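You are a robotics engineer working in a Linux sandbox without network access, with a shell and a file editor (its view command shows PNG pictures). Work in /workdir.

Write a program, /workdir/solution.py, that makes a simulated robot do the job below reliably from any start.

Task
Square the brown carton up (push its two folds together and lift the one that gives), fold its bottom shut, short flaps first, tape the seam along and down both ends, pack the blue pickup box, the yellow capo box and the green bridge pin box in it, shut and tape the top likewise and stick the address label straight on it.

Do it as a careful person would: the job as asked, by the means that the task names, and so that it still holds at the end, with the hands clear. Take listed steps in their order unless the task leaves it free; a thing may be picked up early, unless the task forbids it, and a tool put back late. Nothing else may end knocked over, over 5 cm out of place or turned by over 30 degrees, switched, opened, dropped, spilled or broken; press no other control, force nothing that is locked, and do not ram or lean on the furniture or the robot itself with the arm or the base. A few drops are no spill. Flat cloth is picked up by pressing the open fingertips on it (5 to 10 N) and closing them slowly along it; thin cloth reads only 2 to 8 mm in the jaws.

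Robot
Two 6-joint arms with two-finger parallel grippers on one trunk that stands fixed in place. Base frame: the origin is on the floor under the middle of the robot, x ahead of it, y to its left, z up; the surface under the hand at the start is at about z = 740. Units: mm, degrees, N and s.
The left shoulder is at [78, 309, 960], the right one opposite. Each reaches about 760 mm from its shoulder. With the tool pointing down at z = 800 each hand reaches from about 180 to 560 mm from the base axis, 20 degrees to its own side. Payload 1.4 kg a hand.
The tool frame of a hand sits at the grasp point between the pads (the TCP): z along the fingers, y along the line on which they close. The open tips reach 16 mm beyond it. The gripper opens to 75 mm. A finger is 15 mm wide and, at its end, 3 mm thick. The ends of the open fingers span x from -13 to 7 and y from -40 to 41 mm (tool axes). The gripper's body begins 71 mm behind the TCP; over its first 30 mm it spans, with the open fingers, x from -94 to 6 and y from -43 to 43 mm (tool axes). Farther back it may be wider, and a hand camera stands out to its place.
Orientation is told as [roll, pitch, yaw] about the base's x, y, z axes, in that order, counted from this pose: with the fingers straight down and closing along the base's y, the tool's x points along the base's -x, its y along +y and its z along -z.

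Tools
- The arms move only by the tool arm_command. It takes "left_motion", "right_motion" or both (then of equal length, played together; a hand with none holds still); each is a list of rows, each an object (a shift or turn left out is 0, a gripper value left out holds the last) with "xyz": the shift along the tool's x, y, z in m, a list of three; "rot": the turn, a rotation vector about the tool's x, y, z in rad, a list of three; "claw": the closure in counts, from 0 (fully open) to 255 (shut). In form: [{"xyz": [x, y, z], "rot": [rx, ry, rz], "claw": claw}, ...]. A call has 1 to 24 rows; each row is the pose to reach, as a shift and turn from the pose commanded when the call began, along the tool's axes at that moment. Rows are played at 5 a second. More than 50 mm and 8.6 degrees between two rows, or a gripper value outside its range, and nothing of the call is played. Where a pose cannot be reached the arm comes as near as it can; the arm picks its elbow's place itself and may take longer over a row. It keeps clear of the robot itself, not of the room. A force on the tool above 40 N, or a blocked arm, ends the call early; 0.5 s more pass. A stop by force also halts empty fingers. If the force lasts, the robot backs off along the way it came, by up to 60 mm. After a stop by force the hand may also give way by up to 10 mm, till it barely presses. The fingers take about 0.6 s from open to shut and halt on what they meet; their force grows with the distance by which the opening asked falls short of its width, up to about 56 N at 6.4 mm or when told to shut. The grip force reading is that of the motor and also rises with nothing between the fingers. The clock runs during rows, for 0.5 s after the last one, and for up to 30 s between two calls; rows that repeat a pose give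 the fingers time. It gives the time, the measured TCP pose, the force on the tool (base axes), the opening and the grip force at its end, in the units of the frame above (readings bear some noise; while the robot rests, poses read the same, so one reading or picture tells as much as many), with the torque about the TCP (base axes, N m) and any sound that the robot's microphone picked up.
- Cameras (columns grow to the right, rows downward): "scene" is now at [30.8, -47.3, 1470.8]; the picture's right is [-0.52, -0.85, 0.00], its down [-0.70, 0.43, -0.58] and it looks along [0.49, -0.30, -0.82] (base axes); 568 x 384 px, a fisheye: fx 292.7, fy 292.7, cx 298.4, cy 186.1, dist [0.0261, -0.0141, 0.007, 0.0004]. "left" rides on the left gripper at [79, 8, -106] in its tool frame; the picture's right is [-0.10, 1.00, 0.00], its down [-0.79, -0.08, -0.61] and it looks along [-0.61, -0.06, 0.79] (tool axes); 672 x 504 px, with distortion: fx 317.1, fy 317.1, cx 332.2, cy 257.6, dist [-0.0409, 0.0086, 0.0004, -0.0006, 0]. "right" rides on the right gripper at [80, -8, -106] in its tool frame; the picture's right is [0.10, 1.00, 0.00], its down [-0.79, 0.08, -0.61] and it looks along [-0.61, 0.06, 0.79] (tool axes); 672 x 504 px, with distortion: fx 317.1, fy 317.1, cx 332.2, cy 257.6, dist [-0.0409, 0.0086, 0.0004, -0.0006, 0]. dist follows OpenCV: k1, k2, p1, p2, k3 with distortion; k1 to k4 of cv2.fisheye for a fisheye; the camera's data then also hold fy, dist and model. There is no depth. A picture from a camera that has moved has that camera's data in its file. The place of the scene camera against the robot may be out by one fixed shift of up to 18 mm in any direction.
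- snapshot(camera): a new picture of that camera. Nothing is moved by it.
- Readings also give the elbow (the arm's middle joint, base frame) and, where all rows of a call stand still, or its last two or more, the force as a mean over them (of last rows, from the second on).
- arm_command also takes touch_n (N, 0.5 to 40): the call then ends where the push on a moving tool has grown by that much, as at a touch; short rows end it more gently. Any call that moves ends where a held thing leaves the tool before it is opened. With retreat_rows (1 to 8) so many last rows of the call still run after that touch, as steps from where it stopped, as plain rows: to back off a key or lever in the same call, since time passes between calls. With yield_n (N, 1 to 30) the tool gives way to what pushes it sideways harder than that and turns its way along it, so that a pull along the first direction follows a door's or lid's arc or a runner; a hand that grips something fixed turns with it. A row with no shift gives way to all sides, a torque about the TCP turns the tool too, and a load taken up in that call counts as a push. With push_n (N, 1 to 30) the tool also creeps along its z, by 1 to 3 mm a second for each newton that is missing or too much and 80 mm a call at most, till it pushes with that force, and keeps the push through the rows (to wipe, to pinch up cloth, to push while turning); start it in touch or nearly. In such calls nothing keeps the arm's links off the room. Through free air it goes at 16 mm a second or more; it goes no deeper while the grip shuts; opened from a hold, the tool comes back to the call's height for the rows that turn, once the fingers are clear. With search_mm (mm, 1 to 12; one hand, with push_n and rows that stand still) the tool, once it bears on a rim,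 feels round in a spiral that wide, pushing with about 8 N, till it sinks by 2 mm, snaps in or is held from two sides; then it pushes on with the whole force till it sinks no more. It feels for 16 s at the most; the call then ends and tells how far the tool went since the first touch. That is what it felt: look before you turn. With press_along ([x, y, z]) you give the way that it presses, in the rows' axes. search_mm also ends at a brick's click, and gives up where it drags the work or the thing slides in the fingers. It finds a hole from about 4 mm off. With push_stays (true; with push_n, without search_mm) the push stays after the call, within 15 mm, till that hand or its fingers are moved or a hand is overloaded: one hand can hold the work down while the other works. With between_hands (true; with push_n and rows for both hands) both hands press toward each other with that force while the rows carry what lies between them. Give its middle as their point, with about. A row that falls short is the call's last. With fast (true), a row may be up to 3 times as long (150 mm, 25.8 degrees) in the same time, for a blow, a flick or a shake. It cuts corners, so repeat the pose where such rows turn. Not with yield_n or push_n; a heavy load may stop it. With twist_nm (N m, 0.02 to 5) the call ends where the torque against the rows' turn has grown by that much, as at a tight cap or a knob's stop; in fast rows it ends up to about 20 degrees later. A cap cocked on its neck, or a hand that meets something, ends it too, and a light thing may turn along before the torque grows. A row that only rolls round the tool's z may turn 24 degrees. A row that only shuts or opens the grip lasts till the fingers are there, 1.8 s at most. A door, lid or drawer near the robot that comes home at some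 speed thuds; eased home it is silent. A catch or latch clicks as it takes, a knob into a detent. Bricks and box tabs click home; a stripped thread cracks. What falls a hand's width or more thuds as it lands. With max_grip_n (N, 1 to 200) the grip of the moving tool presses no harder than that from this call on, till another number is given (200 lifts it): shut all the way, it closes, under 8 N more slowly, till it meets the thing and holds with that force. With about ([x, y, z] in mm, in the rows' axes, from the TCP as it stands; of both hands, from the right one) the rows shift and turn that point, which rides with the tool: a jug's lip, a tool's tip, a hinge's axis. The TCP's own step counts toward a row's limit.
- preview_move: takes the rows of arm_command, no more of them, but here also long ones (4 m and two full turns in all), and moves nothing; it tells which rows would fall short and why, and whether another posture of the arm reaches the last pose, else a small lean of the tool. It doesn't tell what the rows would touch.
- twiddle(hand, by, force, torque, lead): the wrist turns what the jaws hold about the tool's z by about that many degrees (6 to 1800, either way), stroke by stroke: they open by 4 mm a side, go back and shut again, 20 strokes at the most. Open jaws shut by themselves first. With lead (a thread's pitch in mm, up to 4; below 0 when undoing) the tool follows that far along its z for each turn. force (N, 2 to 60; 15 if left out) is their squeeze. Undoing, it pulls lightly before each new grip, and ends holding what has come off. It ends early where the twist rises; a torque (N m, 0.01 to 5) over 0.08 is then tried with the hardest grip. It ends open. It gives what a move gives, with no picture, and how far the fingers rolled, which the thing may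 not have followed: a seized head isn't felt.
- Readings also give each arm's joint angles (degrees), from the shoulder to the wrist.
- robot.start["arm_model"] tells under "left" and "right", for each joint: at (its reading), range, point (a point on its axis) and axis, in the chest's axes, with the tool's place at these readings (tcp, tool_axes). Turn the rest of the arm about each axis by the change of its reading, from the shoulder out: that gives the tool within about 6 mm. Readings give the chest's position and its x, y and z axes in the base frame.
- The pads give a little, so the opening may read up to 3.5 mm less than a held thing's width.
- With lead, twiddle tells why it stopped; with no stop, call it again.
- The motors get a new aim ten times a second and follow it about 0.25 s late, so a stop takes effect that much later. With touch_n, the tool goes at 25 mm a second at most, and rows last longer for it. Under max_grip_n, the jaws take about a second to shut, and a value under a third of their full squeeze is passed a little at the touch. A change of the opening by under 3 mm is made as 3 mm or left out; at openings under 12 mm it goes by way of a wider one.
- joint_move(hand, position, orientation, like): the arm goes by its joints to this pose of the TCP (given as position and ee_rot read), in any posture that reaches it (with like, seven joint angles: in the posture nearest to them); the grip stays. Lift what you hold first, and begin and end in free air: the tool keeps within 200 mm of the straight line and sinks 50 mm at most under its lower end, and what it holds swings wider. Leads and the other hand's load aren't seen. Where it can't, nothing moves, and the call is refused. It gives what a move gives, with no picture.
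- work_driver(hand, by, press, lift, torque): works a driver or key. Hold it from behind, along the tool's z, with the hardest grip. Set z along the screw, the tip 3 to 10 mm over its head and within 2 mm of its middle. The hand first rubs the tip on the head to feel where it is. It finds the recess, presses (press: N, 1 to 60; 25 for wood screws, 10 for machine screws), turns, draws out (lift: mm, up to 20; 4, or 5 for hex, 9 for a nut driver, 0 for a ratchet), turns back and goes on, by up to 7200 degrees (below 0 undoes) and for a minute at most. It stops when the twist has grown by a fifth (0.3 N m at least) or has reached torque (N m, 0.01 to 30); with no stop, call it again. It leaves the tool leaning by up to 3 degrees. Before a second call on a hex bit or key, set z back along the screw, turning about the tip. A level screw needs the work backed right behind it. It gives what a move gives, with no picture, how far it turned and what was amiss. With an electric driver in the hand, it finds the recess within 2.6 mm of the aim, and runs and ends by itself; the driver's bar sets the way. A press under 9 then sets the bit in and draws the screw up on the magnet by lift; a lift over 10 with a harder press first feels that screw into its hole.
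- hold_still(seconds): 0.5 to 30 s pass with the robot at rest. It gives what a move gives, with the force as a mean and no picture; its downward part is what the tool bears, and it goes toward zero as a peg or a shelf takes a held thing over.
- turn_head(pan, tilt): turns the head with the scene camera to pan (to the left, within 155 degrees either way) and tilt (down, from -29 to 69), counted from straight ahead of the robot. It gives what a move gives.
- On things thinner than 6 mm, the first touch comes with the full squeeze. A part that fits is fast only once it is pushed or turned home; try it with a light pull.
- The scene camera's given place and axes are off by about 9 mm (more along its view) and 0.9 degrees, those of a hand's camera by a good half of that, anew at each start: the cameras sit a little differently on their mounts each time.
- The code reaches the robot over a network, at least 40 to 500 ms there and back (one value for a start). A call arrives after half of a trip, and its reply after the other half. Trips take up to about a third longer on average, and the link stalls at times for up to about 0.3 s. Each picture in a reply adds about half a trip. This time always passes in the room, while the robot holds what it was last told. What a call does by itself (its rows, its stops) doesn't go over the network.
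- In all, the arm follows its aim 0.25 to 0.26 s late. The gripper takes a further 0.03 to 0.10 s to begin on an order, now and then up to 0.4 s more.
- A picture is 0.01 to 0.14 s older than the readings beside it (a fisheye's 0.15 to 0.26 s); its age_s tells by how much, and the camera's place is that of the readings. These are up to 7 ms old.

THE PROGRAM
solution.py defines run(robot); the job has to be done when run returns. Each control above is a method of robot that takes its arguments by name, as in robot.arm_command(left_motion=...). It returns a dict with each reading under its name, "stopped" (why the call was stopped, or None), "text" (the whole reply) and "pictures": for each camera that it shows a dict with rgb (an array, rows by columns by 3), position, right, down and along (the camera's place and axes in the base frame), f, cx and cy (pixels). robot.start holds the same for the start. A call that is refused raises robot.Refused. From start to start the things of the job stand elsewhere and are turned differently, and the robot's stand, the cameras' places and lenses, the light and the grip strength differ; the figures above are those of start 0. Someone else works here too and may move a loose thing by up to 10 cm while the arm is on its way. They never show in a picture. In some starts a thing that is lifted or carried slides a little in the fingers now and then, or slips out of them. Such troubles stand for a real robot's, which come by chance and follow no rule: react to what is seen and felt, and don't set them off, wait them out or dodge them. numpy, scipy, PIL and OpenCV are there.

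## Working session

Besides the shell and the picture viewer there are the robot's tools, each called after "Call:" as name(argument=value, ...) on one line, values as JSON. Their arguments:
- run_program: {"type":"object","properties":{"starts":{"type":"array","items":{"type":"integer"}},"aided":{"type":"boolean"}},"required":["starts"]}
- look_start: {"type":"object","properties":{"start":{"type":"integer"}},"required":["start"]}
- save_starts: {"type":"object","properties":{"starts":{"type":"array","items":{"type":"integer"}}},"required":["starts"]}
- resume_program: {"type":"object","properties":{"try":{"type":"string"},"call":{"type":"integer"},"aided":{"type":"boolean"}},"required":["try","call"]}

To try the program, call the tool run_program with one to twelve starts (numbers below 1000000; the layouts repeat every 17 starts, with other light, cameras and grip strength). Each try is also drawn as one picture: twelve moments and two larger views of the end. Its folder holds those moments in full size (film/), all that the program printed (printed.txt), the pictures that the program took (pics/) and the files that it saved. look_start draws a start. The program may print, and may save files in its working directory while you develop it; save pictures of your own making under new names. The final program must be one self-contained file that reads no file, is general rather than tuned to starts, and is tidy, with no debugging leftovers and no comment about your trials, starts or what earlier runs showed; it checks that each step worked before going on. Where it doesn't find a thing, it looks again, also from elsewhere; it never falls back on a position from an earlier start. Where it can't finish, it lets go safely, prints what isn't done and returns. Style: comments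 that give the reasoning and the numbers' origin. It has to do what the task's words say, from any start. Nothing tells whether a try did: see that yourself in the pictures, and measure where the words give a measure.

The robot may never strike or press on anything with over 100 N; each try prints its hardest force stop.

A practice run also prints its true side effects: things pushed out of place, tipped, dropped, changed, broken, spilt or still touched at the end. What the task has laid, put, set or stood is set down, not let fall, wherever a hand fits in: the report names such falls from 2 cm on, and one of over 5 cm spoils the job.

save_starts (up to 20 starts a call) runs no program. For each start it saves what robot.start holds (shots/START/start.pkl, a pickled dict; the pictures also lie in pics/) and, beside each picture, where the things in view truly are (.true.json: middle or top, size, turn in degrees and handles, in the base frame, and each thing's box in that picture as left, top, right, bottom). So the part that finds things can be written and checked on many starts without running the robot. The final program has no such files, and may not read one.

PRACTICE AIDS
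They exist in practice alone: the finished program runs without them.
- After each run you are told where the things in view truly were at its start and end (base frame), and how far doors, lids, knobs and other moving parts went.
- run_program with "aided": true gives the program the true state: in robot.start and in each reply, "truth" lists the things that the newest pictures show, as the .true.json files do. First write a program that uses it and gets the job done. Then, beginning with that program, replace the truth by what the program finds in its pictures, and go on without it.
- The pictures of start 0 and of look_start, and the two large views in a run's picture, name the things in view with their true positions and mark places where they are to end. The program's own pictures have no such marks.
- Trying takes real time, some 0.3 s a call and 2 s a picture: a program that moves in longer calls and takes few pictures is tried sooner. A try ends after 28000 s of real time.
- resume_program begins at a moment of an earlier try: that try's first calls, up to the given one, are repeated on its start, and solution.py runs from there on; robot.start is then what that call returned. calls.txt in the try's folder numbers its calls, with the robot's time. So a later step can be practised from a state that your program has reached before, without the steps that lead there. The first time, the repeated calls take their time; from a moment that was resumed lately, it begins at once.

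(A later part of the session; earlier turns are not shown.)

```bash
cd /workdir; cat src/a_core.py
```

```text
import collections
import contextlib
import functools
import itertools
import pickle  #dev
import re

import cv2
import numpy as np
from scipy.optimize import least_squares
from scipy.spatial.distance import cdist
from scipy.spatial.transform import Rotation

X, Y, Z = np.eye(3)
NONE = np.zeros(3)
TABLE = 740.0


class Trouble(Exception):
    """A step did not come off, and going on would do harm."""


class Unreachable(Trouble):
    """No posture of the arm can do a step from where the things are."""


# ---------------------------------------------------------------- geometry

def unit(v):
    return np.asarray(v, float) / np.linalg.norm(v)


def cosd(a):
    return np.cos(np.radians(a))


def sind(a):
    return np.sin(np.radians(a))


def atan2d(y, x):
    return np.degrees(np.arctan2(y, x))


def wrap(a, period=360):
    return (a + period / 2) % period - period / 2


def rot_x(a):
    c, s = cosd(a), sind(a)
    return np.array([[1, 0, 0], [0, c, -s], [0, s, c]])


def rot_y(a):
    c, s = cosd(a), sind(a)
    return np.array([[c, 0, s], [0, 1, 0], [-s, 0, c]])


def rot_z(a):
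    c, s = cosd(a), sind(a)
    return np.array([[c, -s, 0], [s, c, 0], [0, 0, 1]])


def turn(vector):
    """The rotation about a vector by its length in degrees."""
    return cv2.Rodrigues(np.radians(np.asarray(vector, float)))[0]


def turn_of(R):
    return np.degrees(Rotation.from_matrix(R).as_rotvec())


def rpy(roll, pitch, yaw):
    """Tool axes for the robot's roll, pitch and yaw (all 0: fingers down)."""
    return rot_z(yaw) @ rot_y(pitch) @ rot_x(roll) @ np.diag([-1.0, 1.0, -1.0])


def axes(z, x):
    """Axes with this z, and with x as near the given one as can be."""
    z = unit(z)
    x = unit(x - z * (z @ x))
    return np.column_stack([x, np.cross(z, x), z])


def cross_matrix(v):
    return np.cross(np.eye(3), v[..., None, :])


# -------------------------------------------------------------------- arms

# Lengths in mm, from robot.start["arm_model"] and matched to the pose readings.
UPPER_ARM, FOREARM, WRIST_LINK = 264.0, np.array([245.0, 0, 60]), 74.0
WRIST_TO_TCP = np.array([44.0, 0, 166.3])           # in tool axes
TOOL_IN_WRIST = np.array([[0, 0, 1.0], [0, 1, 0], [-1, 0, 0]])
JOINT_LOW = np.array([-148, -88, 20, -88, 2, -118.0])      # the elbow is straight at 14 degrees, and hard to steer there
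JOINT_HIGH = np.array([173, 118, 175, 88, 178, 118.0])
STRETCH = 515.5     # from the shoulder to the wrist, with the elbow at 20 degrees
# The joints are springs (N m/rad: torque read over lag) with dry friction, which leaves
# each of them short of its aim by this many degrees.
JOINT_SPRING = np.array([80, 80, 80, 10, 10, 10.0])
JOINT_STICK = np.array([0.2, 0.62, 0.56, 0.42, 0.48, 0.36])
MOST_LEAD = 96.0    # an arm that stays about 113 mm short of its command counts as blocked; friction adds 10
TIP = 16.0          # the fingertips reach so far beyond the TCP
OPEN = 75.0


class Pose:
    """A place of the tool, with what it is to exert there: a force (N) and a moment (N m)."""

    def __init__(self, p, R, force=NONE, moment=NONE):
        self.p, self.R = np.array(p, float), R
        self.force, self.moment = np.array(force, float), np.array(moment, float)

    def shifted(self, by):
        return Pose(self.p + by, self.R, self.force, self.moment)

    def pushing(self, force, at=None):
        """The same place with one more force, which acts at the given point."""
        lever = NONE if at is None else (at - self.p) / 1000
        return Pose(self.p, self.R, self.force + force, self.moment + np.cross(lever, force))

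    def toward(self, other, t):
        R = self.R @ turn(t * turn_of(self.R.T @ other.R))
        return Pose(self.p + t * (other.p - self.p), R, self.force + t * (other.force - self.force),
                    self.moment + t * (other.moment - self.moment))

    def apart(self, other):
        return np.linalg.norm(other.p - self.p), np.linalg.norm(turn_of(self.R.T @ other.R))


def tip_at(point, R):
    return Pose(point - TIP * R[:, 2], R)


class Arm:
    """One arm: its geometry, its errors as calibrated, and what it was last told."""

    def __init__(self, name):
        self.name, self.side = name, 1 if name == "right" else -1
        self.base = np.array([60.0, -300 * self.side, 960])
        self.offset, self.shift = np.zeros(6), np.zeros(3)      # true = read + these
        self.camera = None                  # the hand camera's place and axes in the tool frame
        self.q = self.width = None          # joints and opening as read
        self.told = None                    # the commanded pose, from which the rows count
        self.goal = None                    # where the tool is meant to be, truly
        self.heading, self.trim = np.zeros(6), np.zeros(6)
        self.load = None                    # balls (x, y, z, radius) round what the hand carries
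        self.weight, self.weight_at = 0.0, NONE     # its weight (N), and where that acts, in the tool frame

    def chain(self, q):
        """Points on the six joint axes, the axes, and the tool's pose, for ideal joints."""
        R = rot_z(self.side * q[0])
        points, along = [self.base, self.base + 20 * R[:, 0]], [self.side * Z, R[:, 1]]
        for angle, link in ((q[1], UPPER_ARM * Z), (q[2] - 90, FOREARM), (q[3], WRIST_LINK * X)):
            R = R @ rot_y(angle)
            points.append(points[-1] + R @ link)
            along.append(R[:, 1])
        along[-1] = -self.side * R[:, 2]
        R = R @ rot_z(-self.side * (q[4] - 90))
        points.append(points[-1])
        along.append(self.side * R[:, 0])
        R = R @ rot_x(self.side * q[5]) @ TOOL_IN_WRIST
        return np.array(points), np.array(along), Pose(points[-1] + R @ WRIST_TO_TCP, R)

    def solve(self, p, R):
        """Ideal joints for a pose, elbow up. For each 4 mm that it is out of reach, the elbow is a degree past its limit."""
        wrist = p - R @ WRIST_TO_TCP - self.base
        yaw = atan2d(wrist[1], wrist[0])
        M = rot_z(-yaw) @ R @ TOOL_IN_WRIST.T
        swing, dip = np.degrees(np.arcsin(np.clip(M[1, 0], -1, 1))), atan2d(-M[2, 0], M[0, 0])
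        M = rot_z(-swing) @ rot_y(-dip) @ M
        out = np.hypot(wrist[0], wrist[1]) - 20 - WRIST_LINK * cosd(dip)
        up = wrist[2] + WRIST_LINK * sind(dip)
        span, rise = np.clip(np.hypot(out, up), 20, STRETCH), atan2d(up, out)
        shoulder = 90 - rise - np.degrees(np.arccos((UPPER_ARM ** 2 + span ** 2 - FOREARM @ FOREARM) / (2 * UPPER_ARM * span)))
        forearm = atan2d(FOREARM[2], FOREARM[0]) - atan2d(span * sind(rise) - UPPER_ARM * cosd(shoulder),
                                                          span * cosd(rise) - UPPER_ARM * sind(shoulder))
        return np.array([self.side * yaw, shoulder, forearm - shoulder + 90 - (np.hypot(out, up) - span) / 4, dip - forearm,
                         90 - self.side * swing, self.side * atan2d(M[2, 1], M[1, 1])])

    def pose_at(self, q):
        """The tool's true pose where the joints read q."""
        return self.chain(q + self.offset)[2].shifted(self.shift)

    def joints_for(self, pose):
        """What the joints read when the tool is truly at this pose."""
        return self.solve(pose.p - self.shift, pose.R) - self.offset

    @property
    def pose(self):
        return self.pose_at(self.q)

    def jacobian(self, q):
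        points, along, tool = self.chain(q)
        return np.hstack([np.cross(along, (tool.p - points) / 1000), along]).T

    def wind_up(self, pose, q):
        """How far the joints must be told beyond q for their springs to bear the load and exert the pose's push."""
        if self.weight:
            pose = pose.pushing(self.weight * Z, pose.p + pose.R @ self.weight_at)
        if not (pose.force.any() or pose.moment.any()):
            return np.zeros(6)
        jacobian = self.jacobian(q)
        wound = jacobian.T @ np.r_[pose.force, pose.moment] / JOINT_SPRING
        return np.degrees(wound) * min(1, MOST_LEAD / (1e-9 + 1000 * np.linalg.norm(jacobian[:3] @ wound)))

    def lead(self, pose):
        """How many millimetres the command for a pose lies beyond it."""
        q = self.joints_for(pose)
        return self.pose_at(q + self.wind_up(pose, q)).apart(pose)[0]

    def force_at(self, point):
        """The force that the tool exerts at a point, from how far the joints lag behind their command."""
        idle = self.wind_up(self.pose, self.q)
        lag = self.solve(self.told.p, self.told.R) - self.q - JOINT_STICK * self.heading - self.trim - idle
        per_newton = np.column_stack([self.wind_up(self.pose.pushing(axis, point), self.q) - idle for axis in np.eye(3)])
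        return np.linalg.lstsq(per_newton / JOINT_STICK[:, None], lag / JOINT_STICK, rcond=None)[0]

    def room(self, pose):
        """Degrees left to the nearest joint limit, at the pose and at the command for it; or millimetres to full stretch."""
        q = self.joints_for(pose)
        both = np.array([q, q + self.wind_up(pose, q)])
        reach = STRETCH * (1 - cosd((max(both[:, 2].min(), JOINT_LOW[2]) - 14) / 2) / cosd(3))
        return min((both - JOINT_LOW).min(), (JOINT_HIGH - both).min(), reach)

    def command_for(self, pose):
        """The pose to command so that the tool comes to this one, with its load and friction."""
        q = self.joints_for(pose)
        step = q - self.joints_for(self.goal)
        self.heading = np.clip(self.heading + step / 0.15, -1, 1)
        self.goal = pose
        q = q + self.wind_up(pose, q) + JOINT_STICK * self.heading + self.trim
        return self.chain(np.clip(q, JOINT_LOW + 0.3, JOINT_HIGH - 0.3))[2]

    def line(self, poses, speed, spin=35.0):
        """Rows from the present goal straight through the poses, at so many mm and degrees a second."""
        rows, last = [], self.goal
        for pose in poses:
            mm, degrees = last.apart(pose)
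            newtons = np.linalg.norm(pose.force - last.force)
            n = int(np.ceil(max(5 * mm / speed, 5 * degrees / spin, newtons / 2.5, 1e-6)))
            rows += [last.toward(pose, (i + 1) / n) for i in range(n)]
            last = pose
        return rows

    def swing(self, first, last, pace=1.0):
        """Rows from one pose to another with all joints turning evenly; at full pace, they are 38 mm and 7 degrees long."""
        a, b = self.joints_for(first), self.joints_for(last)
        probe = [self.pose_at(a + (b - a) * t) for t in np.linspace(0, 1, 9)]
        gaps = np.array([p.apart(q) for p, q in zip(probe, probe[1:])]).max(0)
        n = int(np.ceil(8 * max(gaps[0] / 38, gaps[1] / 7, 1e-6) / pace))
        rows = []
        for t in np.arange(1, n + 1) / n:
            at, load = self.pose_at(a + (b - a) * t), first.toward(last, t)
            rows.append(Pose(at.p, at.R, load.force, load.moment))
        return rows


def claw(width):
    return int(np.clip(round(255 * (1 - width / OPEN)), 0, 255))


class Body:
    """The robot, moved in true poses."""

    def __init__(self, robot):
        self.robot = robot
        self.left, self.right = self.arms = Arm("left"), Arm("right")
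        self.head = (NONE, np.eye(3))       # the scene camera's error, in its own axes
        self.greys = {}                     # each camera's colour cast and brightness
        self.heard = []
        self.take(robot.start)
        self.start_afresh()
        self.adrift = False                 # whether the commanded poses are known only roughly

    def take(self, reply):
        self.reply = reply
        for arm in self.arms:
            read = Pose(reply[arm.name + "_position"], rpy(*reply[arm.name + "_ee_rot"]))
            arm.q, arm.width = arm.solve(read.p, read.R), reply[arm.name + "_grip_width"]
        for line in reply["text"].splitlines():
            if line.startswith("heard: "):
                self.heard += line[7:].split(", ")

    def start_afresh(self):
        """At the start and after any stop, both arms count their rows from where they are read."""
        self.adrift = True
        for arm in self.arms:
            arm.told, arm.goal = arm.chain(arm.q)[2], arm.pose
            arm.heading, arm.trim = np.zeros(6), np.zeros(6)

    def pin_down(self):
        """Makes the commanded poses certain again by giving them outright; for hands in free air."""
        for arm in self.arms if self.adrift else ():
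            position, angles = self.reply[arm.name + "_position"], self.reply[arm.name + "_ee_rot"]
            self.take(self.robot.joint_move(hand=arm.name, position=list(position), orientation=list(angles),
                                            like=list(self.reply[arm.name + "_joint angles"])))
            DEV.note('pinned', arm.name, arm.told.p - position, arm.chain(arm.q)[2].p - position)  #dev
            arm.told, arm.goal = Pose(position, rpy(*angles)), arm.pose
        self.adrift = False

    def play(self, paths, widths=None, **options):
        """Plays a list of poses for each arm, together."""
        for arm, path in paths.items():
            if min(arm.room(pose) for pose in path) < -2:
                DEV.note('dry', 'unreachable', [(i, len(path), p.p, arm.joints_for(p).round()) for i, p in enumerate(path) if arm.room(p) < -2][::3])  #dev
                raise Unreachable(f"the {arm.name} arm cannot reach")
        aims = [{arm: arm.command_for(path[min(i, len(path) - 1)]) for arm, path in paths.items()}
                for i in range(max(map(len, paths.values())))]
        while aims:
            aims = self.send(aims, widths or {}, options)

    def send(self, aims, widths, options):
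        """Makes one call toward the aims, which are poses to command, and returns those that are left."""
        rows = [{arm: arm.told for arm in aims[0]}]
        while aims and len(rows) <= 24:
            mm, degrees = np.max([rows[-1][arm].apart(aim) for arm, aim in aims[0].items()], 0)
            parts = int(max(mm / 48, degrees / 8.3)) + 1        # a row may be 50 mm and 8.6 degrees
            rows.append({arm: rows[-1][arm].toward(aim, 1 / parts) for arm, aim in aims[0].items()})
            aims = aims[parts == 1:]
        motions = {arm.name + "_motion": [{"xyz": (start.R.T @ (row[arm].p - start.p) / 1000).tolist(),
                                           "rot": np.radians(turn_of(start.R.T @ row[arm].R)).tolist(),
                                           **({"claw": claw(widths[arm])} if arm in widths else {})} for row in rows[1:]]
                   for arm, start in rows[0].items()}
        self.take(self.robot.arm_command(**motions, **options))
        stopped = self.reply["stopped"]
        short = {hand: (int(row), float(mm), float(degrees)) for hand, row, mm, degrees in re.findall(
            r"(\w+) hand out of reach.*?\(row (\d+):.*?short by ([\d.]+) mm and ([\d.]+)", self.reply["text"])}
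        last = min((row for row, *_ in short.values()), default=len(rows) - 1)     # a row that falls short ends the call
        for arm, pose in rows[last].items():
            before, (_, *lacking) = rows[last - 1][arm], short.get(arm.name, (0, 0, 0))
            arm.told = pose.toward(before, min(1, max(lacking / np.maximum(pose.apart(before), 1))))
        DEV.moved(self, rows[0])  #dev
        if stopped and "left the tool" in stopped and all(arm.load is None for arm in rows[0]):
            # A flap has slid from between the fingers, which does no harm.
            wanted, self.adrift = {arm: arm.told for arm in self.arms}, True
            for arm in self.arms:
                arm.told = arm.chain(arm.q)[2]
            return [wanted] + [{**wanted, **aim} for aim in aims]
        if stopped or short:
            told = [arm.told for arm in self.arms]
            self.start_afresh()
            if not stopped:
                self.left.told, self.right.told = told
            raise Trouble(stopped or "an arm fell short")
        return aims

    def move(self, goals, speed=150.0, spin=35.0, widths=None, **options):
        """Moves arms in straight lines, each to a pose or through a list of them."""
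        paths = {arm: arm.line(goal if isinstance(goal, list) else [goal], speed, spin)
                 for arm, goal in goals.items()}
        self.play(paths, widths, **options)

    def settle(self, *arms, within=1.2):
        """Takes out what the joints still lack of their goals; for tools that touch nothing."""
        for attempt in range(5):
            off = [arm for arm in arms if max(np.array(arm.pose.apart(arm.goal)) * [1, 2]) > within]
            if not off:
                break
            for arm in off if attempt else ():      # the first time, they may only be late
                error = arm.joints_for(arm.goal) - arm.q
                worth = abs(error) > 0.08
                # A joint that overshot has to cross its whole friction band first.
                arm.trim += worth * error * np.where(error * arm.heading > 0, 1.0, 0.4)
                arm.heading = np.where(worth, np.sign(error), arm.heading)
            self.play({arm: [arm.goal] * 2 for arm in off})

    def grip(self, widths, **options):
        self.play({arm: [arm.goal] * 4 for arm in widths}, widths, **options)

    def look(self, camera):
        picture = self.robot.snapshot(camera=camera)
        DEV.looked(self, camera, picture)  #dev
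        return View(picture["pictures"][camera], self, camera)
```

```bash
cd /workdir; grep -n -i -B12 -A6 "meet the robot" runs/106_start62/log.txt | cut -c1-260 | head -90
```

```text
380-box blue pickup box [100.  52.  36.] [257.2  78.3 110.4   1.1] 0.92
381-box yellow capo box [95. 48. 28.] [408.5  68.5 135.9   0.6] 0.91
382-box green bridge pin box [70. 42. 26.] [449.4 186.7 127.1  -0.3] 0.79
383-gun [ 361.5 -545.9    9.7    2.2    0.    -0. ] 0.95
384-label [578.7  94.5 -85.3   1.6] 0.97
385-   410 watch [421 -223 793] y-82 r90 sq88 FB90 RB90 BB90 LB90 | err [2 0 0] [0 0 0] sq0 
386-== 410 pack the blue pickup box #1 (661 s)
387-choose pack the blue pickup box -0.0 [3, 1, 4] station 0/4 room 41 q[20 33 109 33 90 -77] gap -4 to 14 [405 -112 877] by [-82 33 -82 14]
388-route left 0.0 17 [13 13] 
389-route right 0.0 20 [13.  4.] 
390-box blue pickup box [100.  52.  36.] [254.3  80.3 111.1  -0.2] 0.84
391-   414 blue pickup box  err [-2 1 0]
392:418 TEXT ["right hand out of reach, approached as far as the arm can: row 2 (row 2: the arm would meet the robot's body; short by 4.0 mm and 0.0 degrees)"]
393-418 TROUBLE an arm fell short
394-route right 0.0 20 [13 13] 
395-route left 0.0 17 [13 13] 
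396-pinned left [-2.6 -0.8  3.2] [ 0.3  0.4 -0.3]
397-pinned right [ 0.6  0.3 -0.5] [ 0.1  0.1 -0.1]
398-route left 0.0 13 [13 13] 
--
403-box blue pickup box [100.  52.  36.] [256.   79.3 110.3  -0.7] 0.79
404-box yellow capo box [95. 48. 28.] [407.1  68.2 135.5   1.1] 0.9
405-box green bridge pin box [70. 42. 26.] [447.9 185.8 127.   -0.5] 0.83
406-gun [ 359.1 -545.     9.4    3.7    0.    -0. ] 0.95
407-label [577.6  93.5 -85.6   2.4] 0.98
408-   436 watch [420 -223 793] y-82 r90 sq87 FB90 RB90 BB90 LB90 | err [1 1 0] [0 0 0] sq-0 
409-== 436 pack the blue pickup box #2 (691 s)
410-choose pack the blue pickup box -0.05 [3, -1, 4] station 0/4 room 30 q[5 31 111 32 89 88] gap -4 to 10 [435 -333 877] by [-82 33 -82 14]
411-route left 0.0 17 [13 13] 
412-route right 0.0 20 [13. -2.] 
413-box blue pickup box [100.  52.  36.] [254.6  80.5 111.   -0.2] 0.85
414-   440 blue pickup box  err [-2 1 0]
415:445 TEXT ["right hand out of reach, approached as far as the arm can: row 3 (row 3: the arm would meet the robot's body; short by 14.0 mm and 0.0 degrees)"]
416-445 TROUBLE an arm fell short
417-route right 0.0 20 [13 13] 
418-route left 0.0 17 [13 13] 
419-pinned left [-2.9 -2.1  1.7] [ 0.6  0.5 -0.4]
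420-pinned right [ 0.8 -0.8 -2.4] [ 0.   0.1 -0.2]
421-route left 0.0 13 [13 13] 
```

```bash
cd /workdir; cat dev/devlib.py | head -150; grep -n -E "^(417|418|444|445) " runs/106_start62/trace.txt | cut -c1-400
```

```text
import os, time, warnings, base64, traceback
warnings.simplefilter('ignore')
np.set_printoptions(precision=1, suppress=True, linewidth=200)
def I(v): return '[' + ' '.join(f'{x:.0f}' for x in np.round(v) + 0) + ']'
def brief(m, flaps=True):
    return f"{I(m.middle)} y{yaw_of(m.R):.0f} r{m.roll} sq{m.square:.0f} " + ' '.join(f"{k[0][0].upper()}{'BT'[k[1] > 0]}{v:.0f}" for k, v in m.flaps.items() if abs(v) > 2.5 and flaps)
class Dev:
    """development hooks: logging, state saving for resume"""
    def __init__(s):
        s.f = open('log.txt', 'w', buffering=1) if os.path.exists('.link') else None
        s.tr = open('trace.txt', 'w', buffering=1) if s.f else None
        s.n = 0; s.truth = {}; s.states = {}; s.t0 = time.time(); s.gauge = None; s.job = None; s.seen = None; s.stop_at = None; s.aided = False; s.want = False
    def note(s, *a): print(*a, file=s.f)
    def hook(s, robot):
        dev = s
        class Proxy:
            start = robot.start; Refused = robot.Refused
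            def __getattr__(p, name):
                def g(**kw):
                    dev.n += 1; r = getattr(robot, name)(**kw); dev.eat(r); return r
                return g
        s.eat(robot.start); return Proxy()
    def eat(s, r):
        for t in r.get('truth') or []: s.truth[t['name']] = dict(t, n=s.n); s.aided = True
    def moved(s, b, paths):
        r = b.reply
        if s.f: print(s.n, *[f"{a.name[0]} tip {I(a.goal.p + TIP * a.goal.R[:, 2])} err {I(a.pose.p + TIP * a.pose.R[:, 2] - a.goal.p - TIP * a.goal.R[:, 2])} {a.pose.apart(a.goal)[1]:.0f}d want {I(a.goal.force)} F {I(a.force_at(a.pose.p + TIP * a.pose.R[:, 2]))} read {I(r[a.name + '_contact_force'])} w{a.width:.0f} lag{a.told.apart(a.chain(a.q)[2])[0]:.0f} |" for a in paths], file=s.tr)
        if r['stopped']: s.note(s.n, 'STOP', r['stopped'][:110])
        extra = [l for l in r['text'].split('\n') if any(w in l for w in ('thud', 'short', 'clear of', 'snap', 'leant'))]
        if extra: s.note(s.n, 'TEXT', extra)
    def pack(s, job):
        b = job.body; robot, reply = b.robot, b.reply; b.robot = None; b.reply = {k: v for k, v in reply.items() if k not in ('pictures', 'truth')}
        try: return dumps(dict(job=job, gauge=s.gauge, seen=s.seen))
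        finally: b.robot, b.reply = robot, reply
    def step(s, job, name):
        s.note(f'== {s.n} {name} #{job.tries[name]} ({time.time() - s.t0:.0f} s)')
        job.tries[name] -= 1; s.states[s.n] = (name, s.pack(job)); job.tries[name] += 1
        if s.f: pickle.dump(s.states, open('states.pkl', 'wb'))
        if s.stop_at and s.stop_at(job, name): raise SystemExit
    def looked(s, b, cam, r):
        c = r['pictures'][cam]; k = 1 if cam == 'scene' else -1
        cv2.imwrite(f'v{s.n:04d}{cam[0]}.jpg', c['rgb'][::k, ::k, ::-1], [1, 90])
        d = dict(c); d['rgb'] = cv2.imencode('.png', c['rgb'])[1]
        pickle.dump(dict(n=s.n, cam=cam, pic=d, truth=r.get('truth'), state=s.pack(s.job)), open(f'q{s.n:04d}.pkl', 'wb'))
    def chose(s, what, e, score):
        if e == -np.inf: return s.note('choose', what, 'NONE')
        shape, st, ans = s.best; txt = ''
        if e < 0.3:
            k = int(np.argmin([ease(shape, [x]) for x in st])); txt = f'station {k}/{len(st)} ' + why(st[k][1], shape, st[k][0])
        s.note('choose', what, round(e, 2), [x for x in ans if np.isscalar(x)] if isinstance(ans, tuple) else ans, txt)
    def surveyed(s, job, error):
        s.note('survey dz', error[2].round(1), 'front', job.front, 'border', job.border, 'leaflet', I(job.leaflet.p), 'gun', job.gun and I(job.gun.p), 'label', job.label and I(job.label.p), list(job.boxes))
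        if not s.aided: return
        pairs = [(b.p, s.truth[k]['centre']) for k, b in job.boxes.items() if k in s.truth] + [(job.carton.wall('front').p, s.truth['brown carton']['centre'])]
        if job.gun and 'red tape gun' in s.truth: pairs.append((job.gun.p + job.gun.R @ [-141.5, 50.3, 1], s.truth['red tape gun']['centre']))
        a, t = np.array(pairs, float).transpose(1, 0, 2); a0, t0 = a.mean(0), t.mean(0); a, t = a - a0, t - t0
        R = rot_z(atan2d((t[:, 0] * a[:, 1] - t[:, 1] * a[:, 0]).sum(), (t[:, :2] * a[:, :2]).sum())); s.gauge = (R, (a0 - R @ t0) * [1, 1, 0])
        s.note('gauge', (a0 - t0).round(1), round(yaw_of(R), 2), 'res', abs(a - t @ R.T).max(0).round(1))
    def at(s, p): return s.gauge[0] @ np.array(p, float) + s.gauge[1]
    def true_carton(s, like):
        """the carton as the truth has it, in the calibration's frame"""
        fresh = {k[13:]: t for k, t in s.truth.items() if k.startswith('brown carton') and t['n'] >= s.n - 2}
        if len(fresh) < 3: return None
        old = s.seen or like
        a = next((t['now'] if k != 'back wall' else 180 - t['now'] for k, t in fresh.items() if k.endswith('wall')), old.square)
        flaps = {**old.flaps, **{(k.split()[0], 1 if 'top' in k else -1): t['now'] for k, t in fresh.items() if k.endswith('flap')}}
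        def res(x, R):
            m = Carton(x[:3], turn(x[3:]) @ R, a, flaps)
            r = [(m.wall(k.split()[0] if k else 'front') if not k.endswith('flap') else m.flap(k.split()[0], 1 if 'top' in k else -1)).p - s.at(t['centre']) for k, t in fresh.items() if k != 'inside']
            return np.r_[np.ravel(r), x[3:] * 1e-3]
        f, R = min(((least_squares(res, np.r_[c.p, 0, 0, 0], args=(c.R,)), c.R) for c in (like, old)), key=lambda r: r[0].cost)
        m = s.seen = Carton(f.x[:3], turn(f.x[3:]) @ R, a, flaps); m.fresh = [k for k in fresh if k.endswith('flap')]; return m
    def watched(s, job, what, arm=None):
        if arm: return s.note('     ', s.n, what, *[f'{a.name[0]} err {I(a.pose.p - a.goal.p)} F {I(a.force_at(a.pose.p + TIP * a.pose.R[:, 2]))}' for a in job.body.arms if a is arm or a.goal.force.any()])
        c = job.carton; txt = ''
        if s.gauge:
            def off(name, p):
                t = s.truth.get(name); return I(p - s.at(t['centre'])) if t and t['n'] >= s.n - 2 else None
            if what in ('watch', 'close'):
                m = s.true_carton(c)
                if m:
                    bad = [f"{k[0][0].upper()}{'BT'[k[1] > 0]}{v:.0f}" for k, v in m.flaps.items() if abs(v - c.flaps[k]) > 5 and f"{k[0]} {'top' if k[1] > 0 else 'bottom'} flap" in m.fresh]
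                    txt = f'| err {I(c.middle - m.middle)} {I(turn_of(c.R @ m.R.T))} sq{c.square - m.square:.0f} ' + ('TRUE ' + ' '.join(bad) if bad else '')
            elif what == 'gun': txt = f"gun err {off('red tape gun', job.gun.p + job.gun.R @ [-141.5, 50.3, 1])}"
            elif what == 'label': txt = f"label err {off('address label', job.label.p)}"
            elif what in job.boxes or what in job.packed:
                t = s.truth.get(what); txt = f'err {off(what, {**job.boxes, **job.contents()}[what].p)}'
                if what in job.packed and t: txt += f" in carton {I((s.at(t['centre']) - c.middle) @ c.R)} yaw {t['yaw'] - yaw_of(c.R):.0f} tilt {t['tilt']} age {s.n - t['n']}"
        s.note('  ', s.n, what, brief(c) if what in ('watch', 'close') else '', txt)
    def peek(s, job, what):
        if not (s.f and s.aided and s.peeking): return
        job.body.look('scene'); w = [t['now'] if 'back' not in k else 180 - t['now'] for k, t in s.truth.items() if k.startswith('brown carton') and k.endswith('wall') and 'now' in t and t['n'] == s.n]
        s.note('      peek', s.n, what, w[:1], *[I(a.force_at(a.pose.p + TIP * a.pose.R[:, 2])) for a in job.body.arms])
    peeking = False
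    def opening(s, job, push, most): pass
    def rolled(s, job, step):
        R = job.right; e = (R.pose.p + R.pose.R @ job.held.p - R.goal.p - R.goal.R @ job.held.p); w = job.carton.way
        s.note('     ', s.n, 'roll', I(step), 'err', I([e @ w, e @ np.cross(w, Z), e[2]]), 'w', R.width, 'L', I(job.left.pose.p - job.left.goal.p), len(job.body.heard))
    def in_hand(s, job, what):
        job.glance(job.right) if what != 'label' else job.glance(job.left, job.right)
        t = s.truth.get('red tape gun'); R = job.right.pose
        if what == 'label' or not s.gauge or not t or t['n'] < s.n - 1: return s.note('  ', s.n, 'in hand', what, s.truth.get('address label') if what == 'label' else '')
        G = Pose(R.p + R.R @ job.held.p, R.R @ job.held.R)
        s.note('  ', s.n, 'in hand', what, 'centre', I((s.at(t['centre']) - G.p) @ G.R - [-141.5, 50.3, 1]), 'handle', I((s.at(t['handles'][0]) - G.p) @ G.R - [-235, 32, 1]), 'tilt', t['tilt'], round(np.degrees(np.arccos(G.R[2, 2]))), 'w', job.right.width)
def dumps(o):
    import io
    class P(pickle.Pickler):
        def reducer_override(p, x):
            if type(x).__name__ in ('Job', 'Body', 'Arm', 'Pose', 'Block', 'Carton'): return dict, (), None, None, iter([('__class', type(x).__name__), *x.__dict__.items()])
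            return NotImplemented
    f = io.BytesIO(); P(f).dump(o); return f.getvalue()
def loads(b):
    done = {}
    def conv(x):
        if id(x) in done: return done[id(x)]
        if isinstance(x, dict) and '__class' in x:
            o = done[id(x)] = object.__new__(globals()[x['__class']]); o.__dict__.update(dict(eases={}, stuck=None, smoothed=False, failed_grasps=[], dead_ends=[], out_of_reach=collections.defaultdict(list)) if x['__class'] == 'Job' else {}); o.__dict__.update({k: conv(v) for k, v in x.items() if k != '__class' and not (k == 'out_of_reach' and isinstance(v, collections.Counter))}); return o
        if type(x) is dict: return {k: conv(v) for k, v in x.items()}
        if type(x) is collections.defaultdict: return collections.defaultdict(list, {k: conv(v) for k, v in x.items()})
        if type(x) in (list, tuple): return type(x)(map(conv, x))
        return x
    raw = pickle.loads(b); return conv(raw)
def why(obs,shape,pose):
    points, radii, room = shape.spheres(pose)
    gap = obs.gaps(points)-radii-shape.want
    b,k=np.unravel_index(gap.argmin(),gap.shape)
    o=f'room {shape.arm.room(pose):.0f} q{I(shape.arm.joints_for(pose))} gap {gap.min():.0f} to {b} {I(obs.p[b])} by {I(shape.balls[k]) if k<len(shape.balls) else k-len(shape.balls)}'
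    told=shape.spheres(pose,True)[0]; deck=(obs.gaps(told,slice(1,2))[0]-np.where(radii==LENS,28,13)-radii).min()
    if deck<5: o+=f' deck {deck:.0f}'
    if obs.other:
        for t in (False,True):
            p,_,room=shape.spheres(pose,t); m,r,its=obs.other[t]; d=cdist(p,m)-r-radii[:,None]-np.maximum(room[:,None],its)
            o+=f' other{int(t)} {d.min():.0f}'
    return o
def overlay(scale=2, most=3, pad=25):
    """crops of the last fit: green = matched, red = not; big = rim"""
    outlines, own, ok, sd = DEV.fitted; ims = []; k = 0; order = np.argsort([-len(o.block) for o in outlines])[:most]
    for i, o in enumerate(outlines):
        good = ok[k:k + len(o.block)]; k += len(o.block)
        if i not in order: continue
        lo = np.maximum(o.pixels.min(0) - pad, 0).astype(int); hi = (o.pixels.max(0) + pad).astype(int)
        im = o.view.rgb[lo[1]:hi[1], lo[0]:hi[0]]; s = min(440 / im.shape[1], 330 / im.shape[0]); im = cv2.resize(im, None, fx=s, fy=s, interpolation=cv2.INTER_CUBIC)
        for p, g, r in zip((o.pixels - lo + .5) * s - .5, good, o.rim): cv2.circle(im, tuple((p * 16).astype(int)), 24 if r else 10, (0, 255, 0) if g else (255, 0, 0), -1, cv2.LINE_AA, 4)
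        if o.view.arm: im = im[::-1, ::-1]
        t = np.zeros((330, 440, 3), np.uint8); t[:im.shape[0], :im.shape[1]] = im[:330, :440]; ims.append(t)
    return np.hstack(ims + [np.zeros((330, 440, 3), np.uint8)] * (most - len(ims)))[..., ::-1]
RESUME = None
DEV = Dev()
291:417 r tip [253 84 818] err [0 1 0] 0d want [0 0 0] F [0 0 0] read [0 0 0] w66 lag3 |
292:418 r tip [253 84 763] err [0 0 36] 0d want [0 0 0] F [0 0 0] read [-1 -1 1] w66 lag8 |
309:444 r tip [253 84 818] err [1 0 -1] 0d want [0 0 0] F [0 0 0] read [1 1 1] w66 lag2 |
310:445 r tip [253 84 763] err [0 -2 36] 0d want [0 0 0] F [0 0 -1] read [0 0 1] w66 lag12 |
```

```bash
cd /workdir; grep -l "meet the robot's body" runs/10[0-9]_*/log.txt runs/09[5-9]_*/log.txt; grep -h "meet the robot's body" runs/10[0-9]_*/log.txt runs/09[5-9]_*/log.txt | cut -c1-220; ls tmp | tr '\n' ' '
```

```text
runs/106_start62/log.txt
runs/095_start1/log.txt
418 TEXT ["right hand out of reach, approached as far as the arm can: row 2 (row 2: the arm would meet the robot's body; short by 4.0 mm and 0.0 degrees)"]
445 TEXT ["right hand out of reach, approached as far as the arm can: row 3 (row 3: the arm would meet the robot's body; short by 14.0 mm and 0.0 degrees)"]
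434 TEXT ["right hand out of reach, approached as far as the arm can: row 2 (row 2: the arm would meet the robot's body; short by 11.0 mm and 0.0 degrees)"]
435 TEXT ["right hand out of reach, approached as far as the arm can: row 1 (row 1: the arm would meet the robot's body; short by 7.0 mm and 2.0 degrees)"]
436 TEXT ["right hand out of reach, approached as far as the arm can: row 1 (row 1: the arm would meet the robot's body; short by 7.0 mm and 1.0 degrees)"]
437 TEXT ["right hand out of reach, approached as far as the arm can: row 1 (row 1: the arm would meet the robot's body; short by 4.0 mm and 1.0 degrees)"]
438 TEXT ["right hand out of reach, approached as far as the arm can: row 1 (row 1: the arm would meet the robot's body; short by 12.0 mm and 3.0 degrees)"]
029_start10.fit 029_start10.trk 029_start11.fit 029_start11.trk 029_start3.fit 029_start3.trk a.png a.py a.txt b.png b.txt ba.py blk.py boxes.py c.png cal0.pkl cal1.pkl cal_all.py camerr.py cams51.pkl col.py d.png d0.txt d1.txt dbg1.py dbg2.py dry.py dry0.txt dry1.txt dry10.txt dry11.txt dry12.txt dry13.txt dry14.txt dry15.txt dry16.txt dry2.txt dry3.txt dry4.txt dry5.txt dry6.txt dry7.txt dry8.txt dry9.txt dsq.py e.py e1.py e2.py e3.py e4.py e5.py e50.py e6.py e60.py e60b.py e61.py e63.py e65.py e66.py e67.py e68.py e68b.py e7.py e71.py e73.py e74.py e75.py e76.py e77.py e78.py e79.py e8.py e80.py e81.py e82.py e83.py e84.py e85.py e86.py e90.py ed1.py exp.py exp_tip.py f1.py f2.py f3.py f4.py f5.py f6.py f7.py fit.py fit2.py fmap.py fr.py g.py g1.py g2.py g3.py g4.py g5.py g6.py geo.py guard.py h1.py h2.py h3.py ih.py job0.pkl job1.pkl job10.pkl job11.pkl job12.pkl job13.pkl job14.pkl job15.pkl job16.pkl job2.pkl job3.pkl job4.pkl job5.pkl job6.pkl job7.pkl job8.pkl job9.pkl label_exp.py last_exp.py lay.py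 layouts.pkl lookout.py m.jpg m.png m2.png m3.png map1.py mem.py mkjobs.py mos.py o.png o0.txt o1 o1.txt o2 o2.txt ov.png pk.py plan0.png plan1.png plan10.png plan11.png plan12.png plan13.png plan14.png plan15.png plan16.png plan2.png plan3.png plan4.png plan5.png plan6.png plan7.png plan8.png plan9.png pv.py run.py s0.txt s0big.png s1.txt scan.py scan1.py scenes0.png scenes1.png sl.py sq0.py st.py stab.py t.py t1.py t2.py t3.py t4.py t5.py t6.py t7.py t8.py t9.py tape_head.py tipon.py top.py tr.py turnplan.py turnstat.py tw.py views.py walls.png walls.py wrist.py x_drop.py x_pivot.py 
```

```bash
cd /workdir; cat dev/off.py | head -60; cat tmp/g1.py; sed -n 1,20p runs/106_start62/calls.txt | cut -c1-200; grep -E "^ *(417|418|444|445)\b" runs/106_start62/calls.txt | cut -c1-900
```

```text
# offline helper: from off import *  (library + loaders of saved pictures)
import glob,sys
exec(''.join(open(f).read() for f in sorted(glob.glob('/workdir/src/*.py')))+open('/workdir/dev/devlib.py').read())
class Fake:
    def __init__(s,reply): s.start=dict(reply,text='')
def recs(run): return [pickle.load(open(f,'rb')) for f in sorted(glob.glob(f'/workdir/runs/{run}/p[0-9]*.pkl'))]
def view_of(d,b=None,cal=False):
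    b=b or Body(Fake(d['reply'])); b.take(dict(d['reply'],text=''))
    if cal:
        for a,c in zip(b.arms,d['cal'][0]): a.offset,a.shift,a.camera=c
        b.head=d['cal'][1]
    p=dict(d['pic']); p['rgb']=cv2.imdecode(p['rgb'],1); return View(p,b,d['cam'])
def shot(run,*ns):
    """job (as it was at the first of these snapshots) and views; sets the truth"""
    views=[]; job=None; DEV.truth={}
    for n in ns:
        d=pickle.load(open(glob.glob(f'/workdir/runs/{run}/q{n:04d}.pkl')[0],'rb')); st=loads(d['state']); job=job or st['job']; DEV.gauge=st['gauge']; DEV.seen=st['seen']; DEV.n=n
        DEV.eat(d); p=dict(d['pic']); p['rgb']=cv2.imdecode(p['rgb'],1); views.append(View(p,st['job'].body,d['cam']))
    return job,views
class Dry:
    """a robot that goes exactly where it is told"""
    class Refused(Exception): pass
    def __init__(s,reply):
        s.start=s.r=dict(reply,stopped=None,text='',pictures={}); s.rows=0
        s.pose={h:Pose(reply[h+'_position'],rpy(*reply[h+'_ee_rot'])) for h in('left','right')}
    def arm_command(s,**k):
        s.r=dict(s.r)
        for h in s.pose:
            if h+'_motion' in k:
                m=k[h+'_motion'][-1]; n=len(k[h+'_motion'])
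                if 'claw' in m: s.r[h+'_grip_width']=75*(1-m['claw']/255)
        s.rows+=n; return s.r
def survey(n): return f'030_start{n}' if n in (0,1,2,3,4,5,10,11) else f'064_start{n}'
def layout(n): return pickle.load(open(f'/workdir/runs/{survey(n)}/truth.pkl','rb'))
_cal={}
def surveyed(n):
    """body and calibrated survey views of layout n"""
    if not _cal: [_cal.update(pickle.load(open(f'/workdir/tmp/cal{k}.pkl','rb'))) for k in (0,1)]
    rs=recs(survey(n)); b=Body(Fake(rs[0]['reply'])); views=[view_of(dict(d,cal=_cal[n]['cal']),b,True) for d in rs]
    for v,(p,R) in zip(views,_cal[n]['poses']): v.p,v.R=p,R
    return b,views,_cal[n]['spots']
def make_dry(job):
    """turns a job into one with an ideal robot and ideal sight"""
    job.body.robot=Dry(job.body.reply); job.body.adrift=False
    def moved(b,paths):
        for a in b.arms: a.q=a.joints_for(a.goal)
    def watch(thoroughly=False):
        job.travel({a:lookout(a) for a in job.out_first()},exact=False); job.expected=None; job.stuck=job.stuck or (job.tries['stick the label on'] and Block(job.carton.middle+FACE*Z,np.eye(3),LABEL)); return []
    def seize(arm,what,least,most,**o): job.body.grip({arm:(least+most)/2})
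    def approach(poses,widths,recheck=None): job.travel(poses(),widths,exact=False)
    def look_inside(name,near):
        job.travel({job.right:job.over_carton()},{job.right:0},exact=False); c=job.carton; job.boxes.pop(name,None); job.packed[name]=Block((near.p-c.middle)@c.R,c.R.T@near.R,2*near.half)
    job.recheck_hold=lambda:None; job.packed=dict(job.packed); job.look_inside=look_inside
    DEV.moved=moved; job.watch=watch; job.seize=seize; job.approach=approach; job.glance=lambda *a:[]; job.body.look=lambda c:None; job.body.settle=lambda *a,**k:None
    DEV.in_hand=DEV.watched=DEV.rolled=lambda *a:None; DEV.pack=lambda j:None
    globals().update(tape_shown=lambda *a:[1,1,1],shows_inside=lambda *a:True)
    return job
# dry run from a saved step of a real run: g1.py run call [steps]
from off import *
run,call=sys.argv[1],int(sys.argv[2]); most=int(sys.argv[3]) if len(sys.argv)>3 else 3
name,st=pickle.load(open(f'/workdir/runs/{run}/states.pkl','rb'))[call]
job=make_dry(loads(st)['job']); n=[0]; t0=time.time()
def step(j,name):
    n[0]+=1; print('==',name,j.tries[name],round(time.time()-t0),'gun',I(j.gun.p+j.gun.R@GUN_MIDDLE),round(yaw_of(j.gun.R)),{k[0]:I(b.p) for k,b in j.boxes.items()})
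    if n[0]>most: raise SystemExit
DEV.step=step
note=DEV.note; DEV.note=lambda *a: None if str(a[0]).strip() in ('dry spot',) or (a[0]=='route' and a[2]==0 and not job.right.weight) or str(a[0]).startswith('  ') else note(*a)
print(job.work())
1 1.6 s turn_head
2 5.9 s arm_command
3 6.1 s snapshot
4 11.6 s arm_command
5 11.8 s snapshot
6 14.6 s arm_command
7 14.8 s snapshot
8 17.2 s arm_command
9 17.4 s snapshot
10 20.3 s arm_command
11 20.4 s snapshot
12 23.9 s arm_command
13 24.1 s snapshot
14 27.1 s arm_command
15 27.3 s snapshot
16 29.7 s arm_command
17 29.9 s snapshot
18 31.9 s arm_command
19 32.1 s snapshot
20 35.2 s arm_command
417 794.0 s arm_command
418 795.1 s arm_command
444 845.3 s arm_command
445 846.6 s arm_command
```

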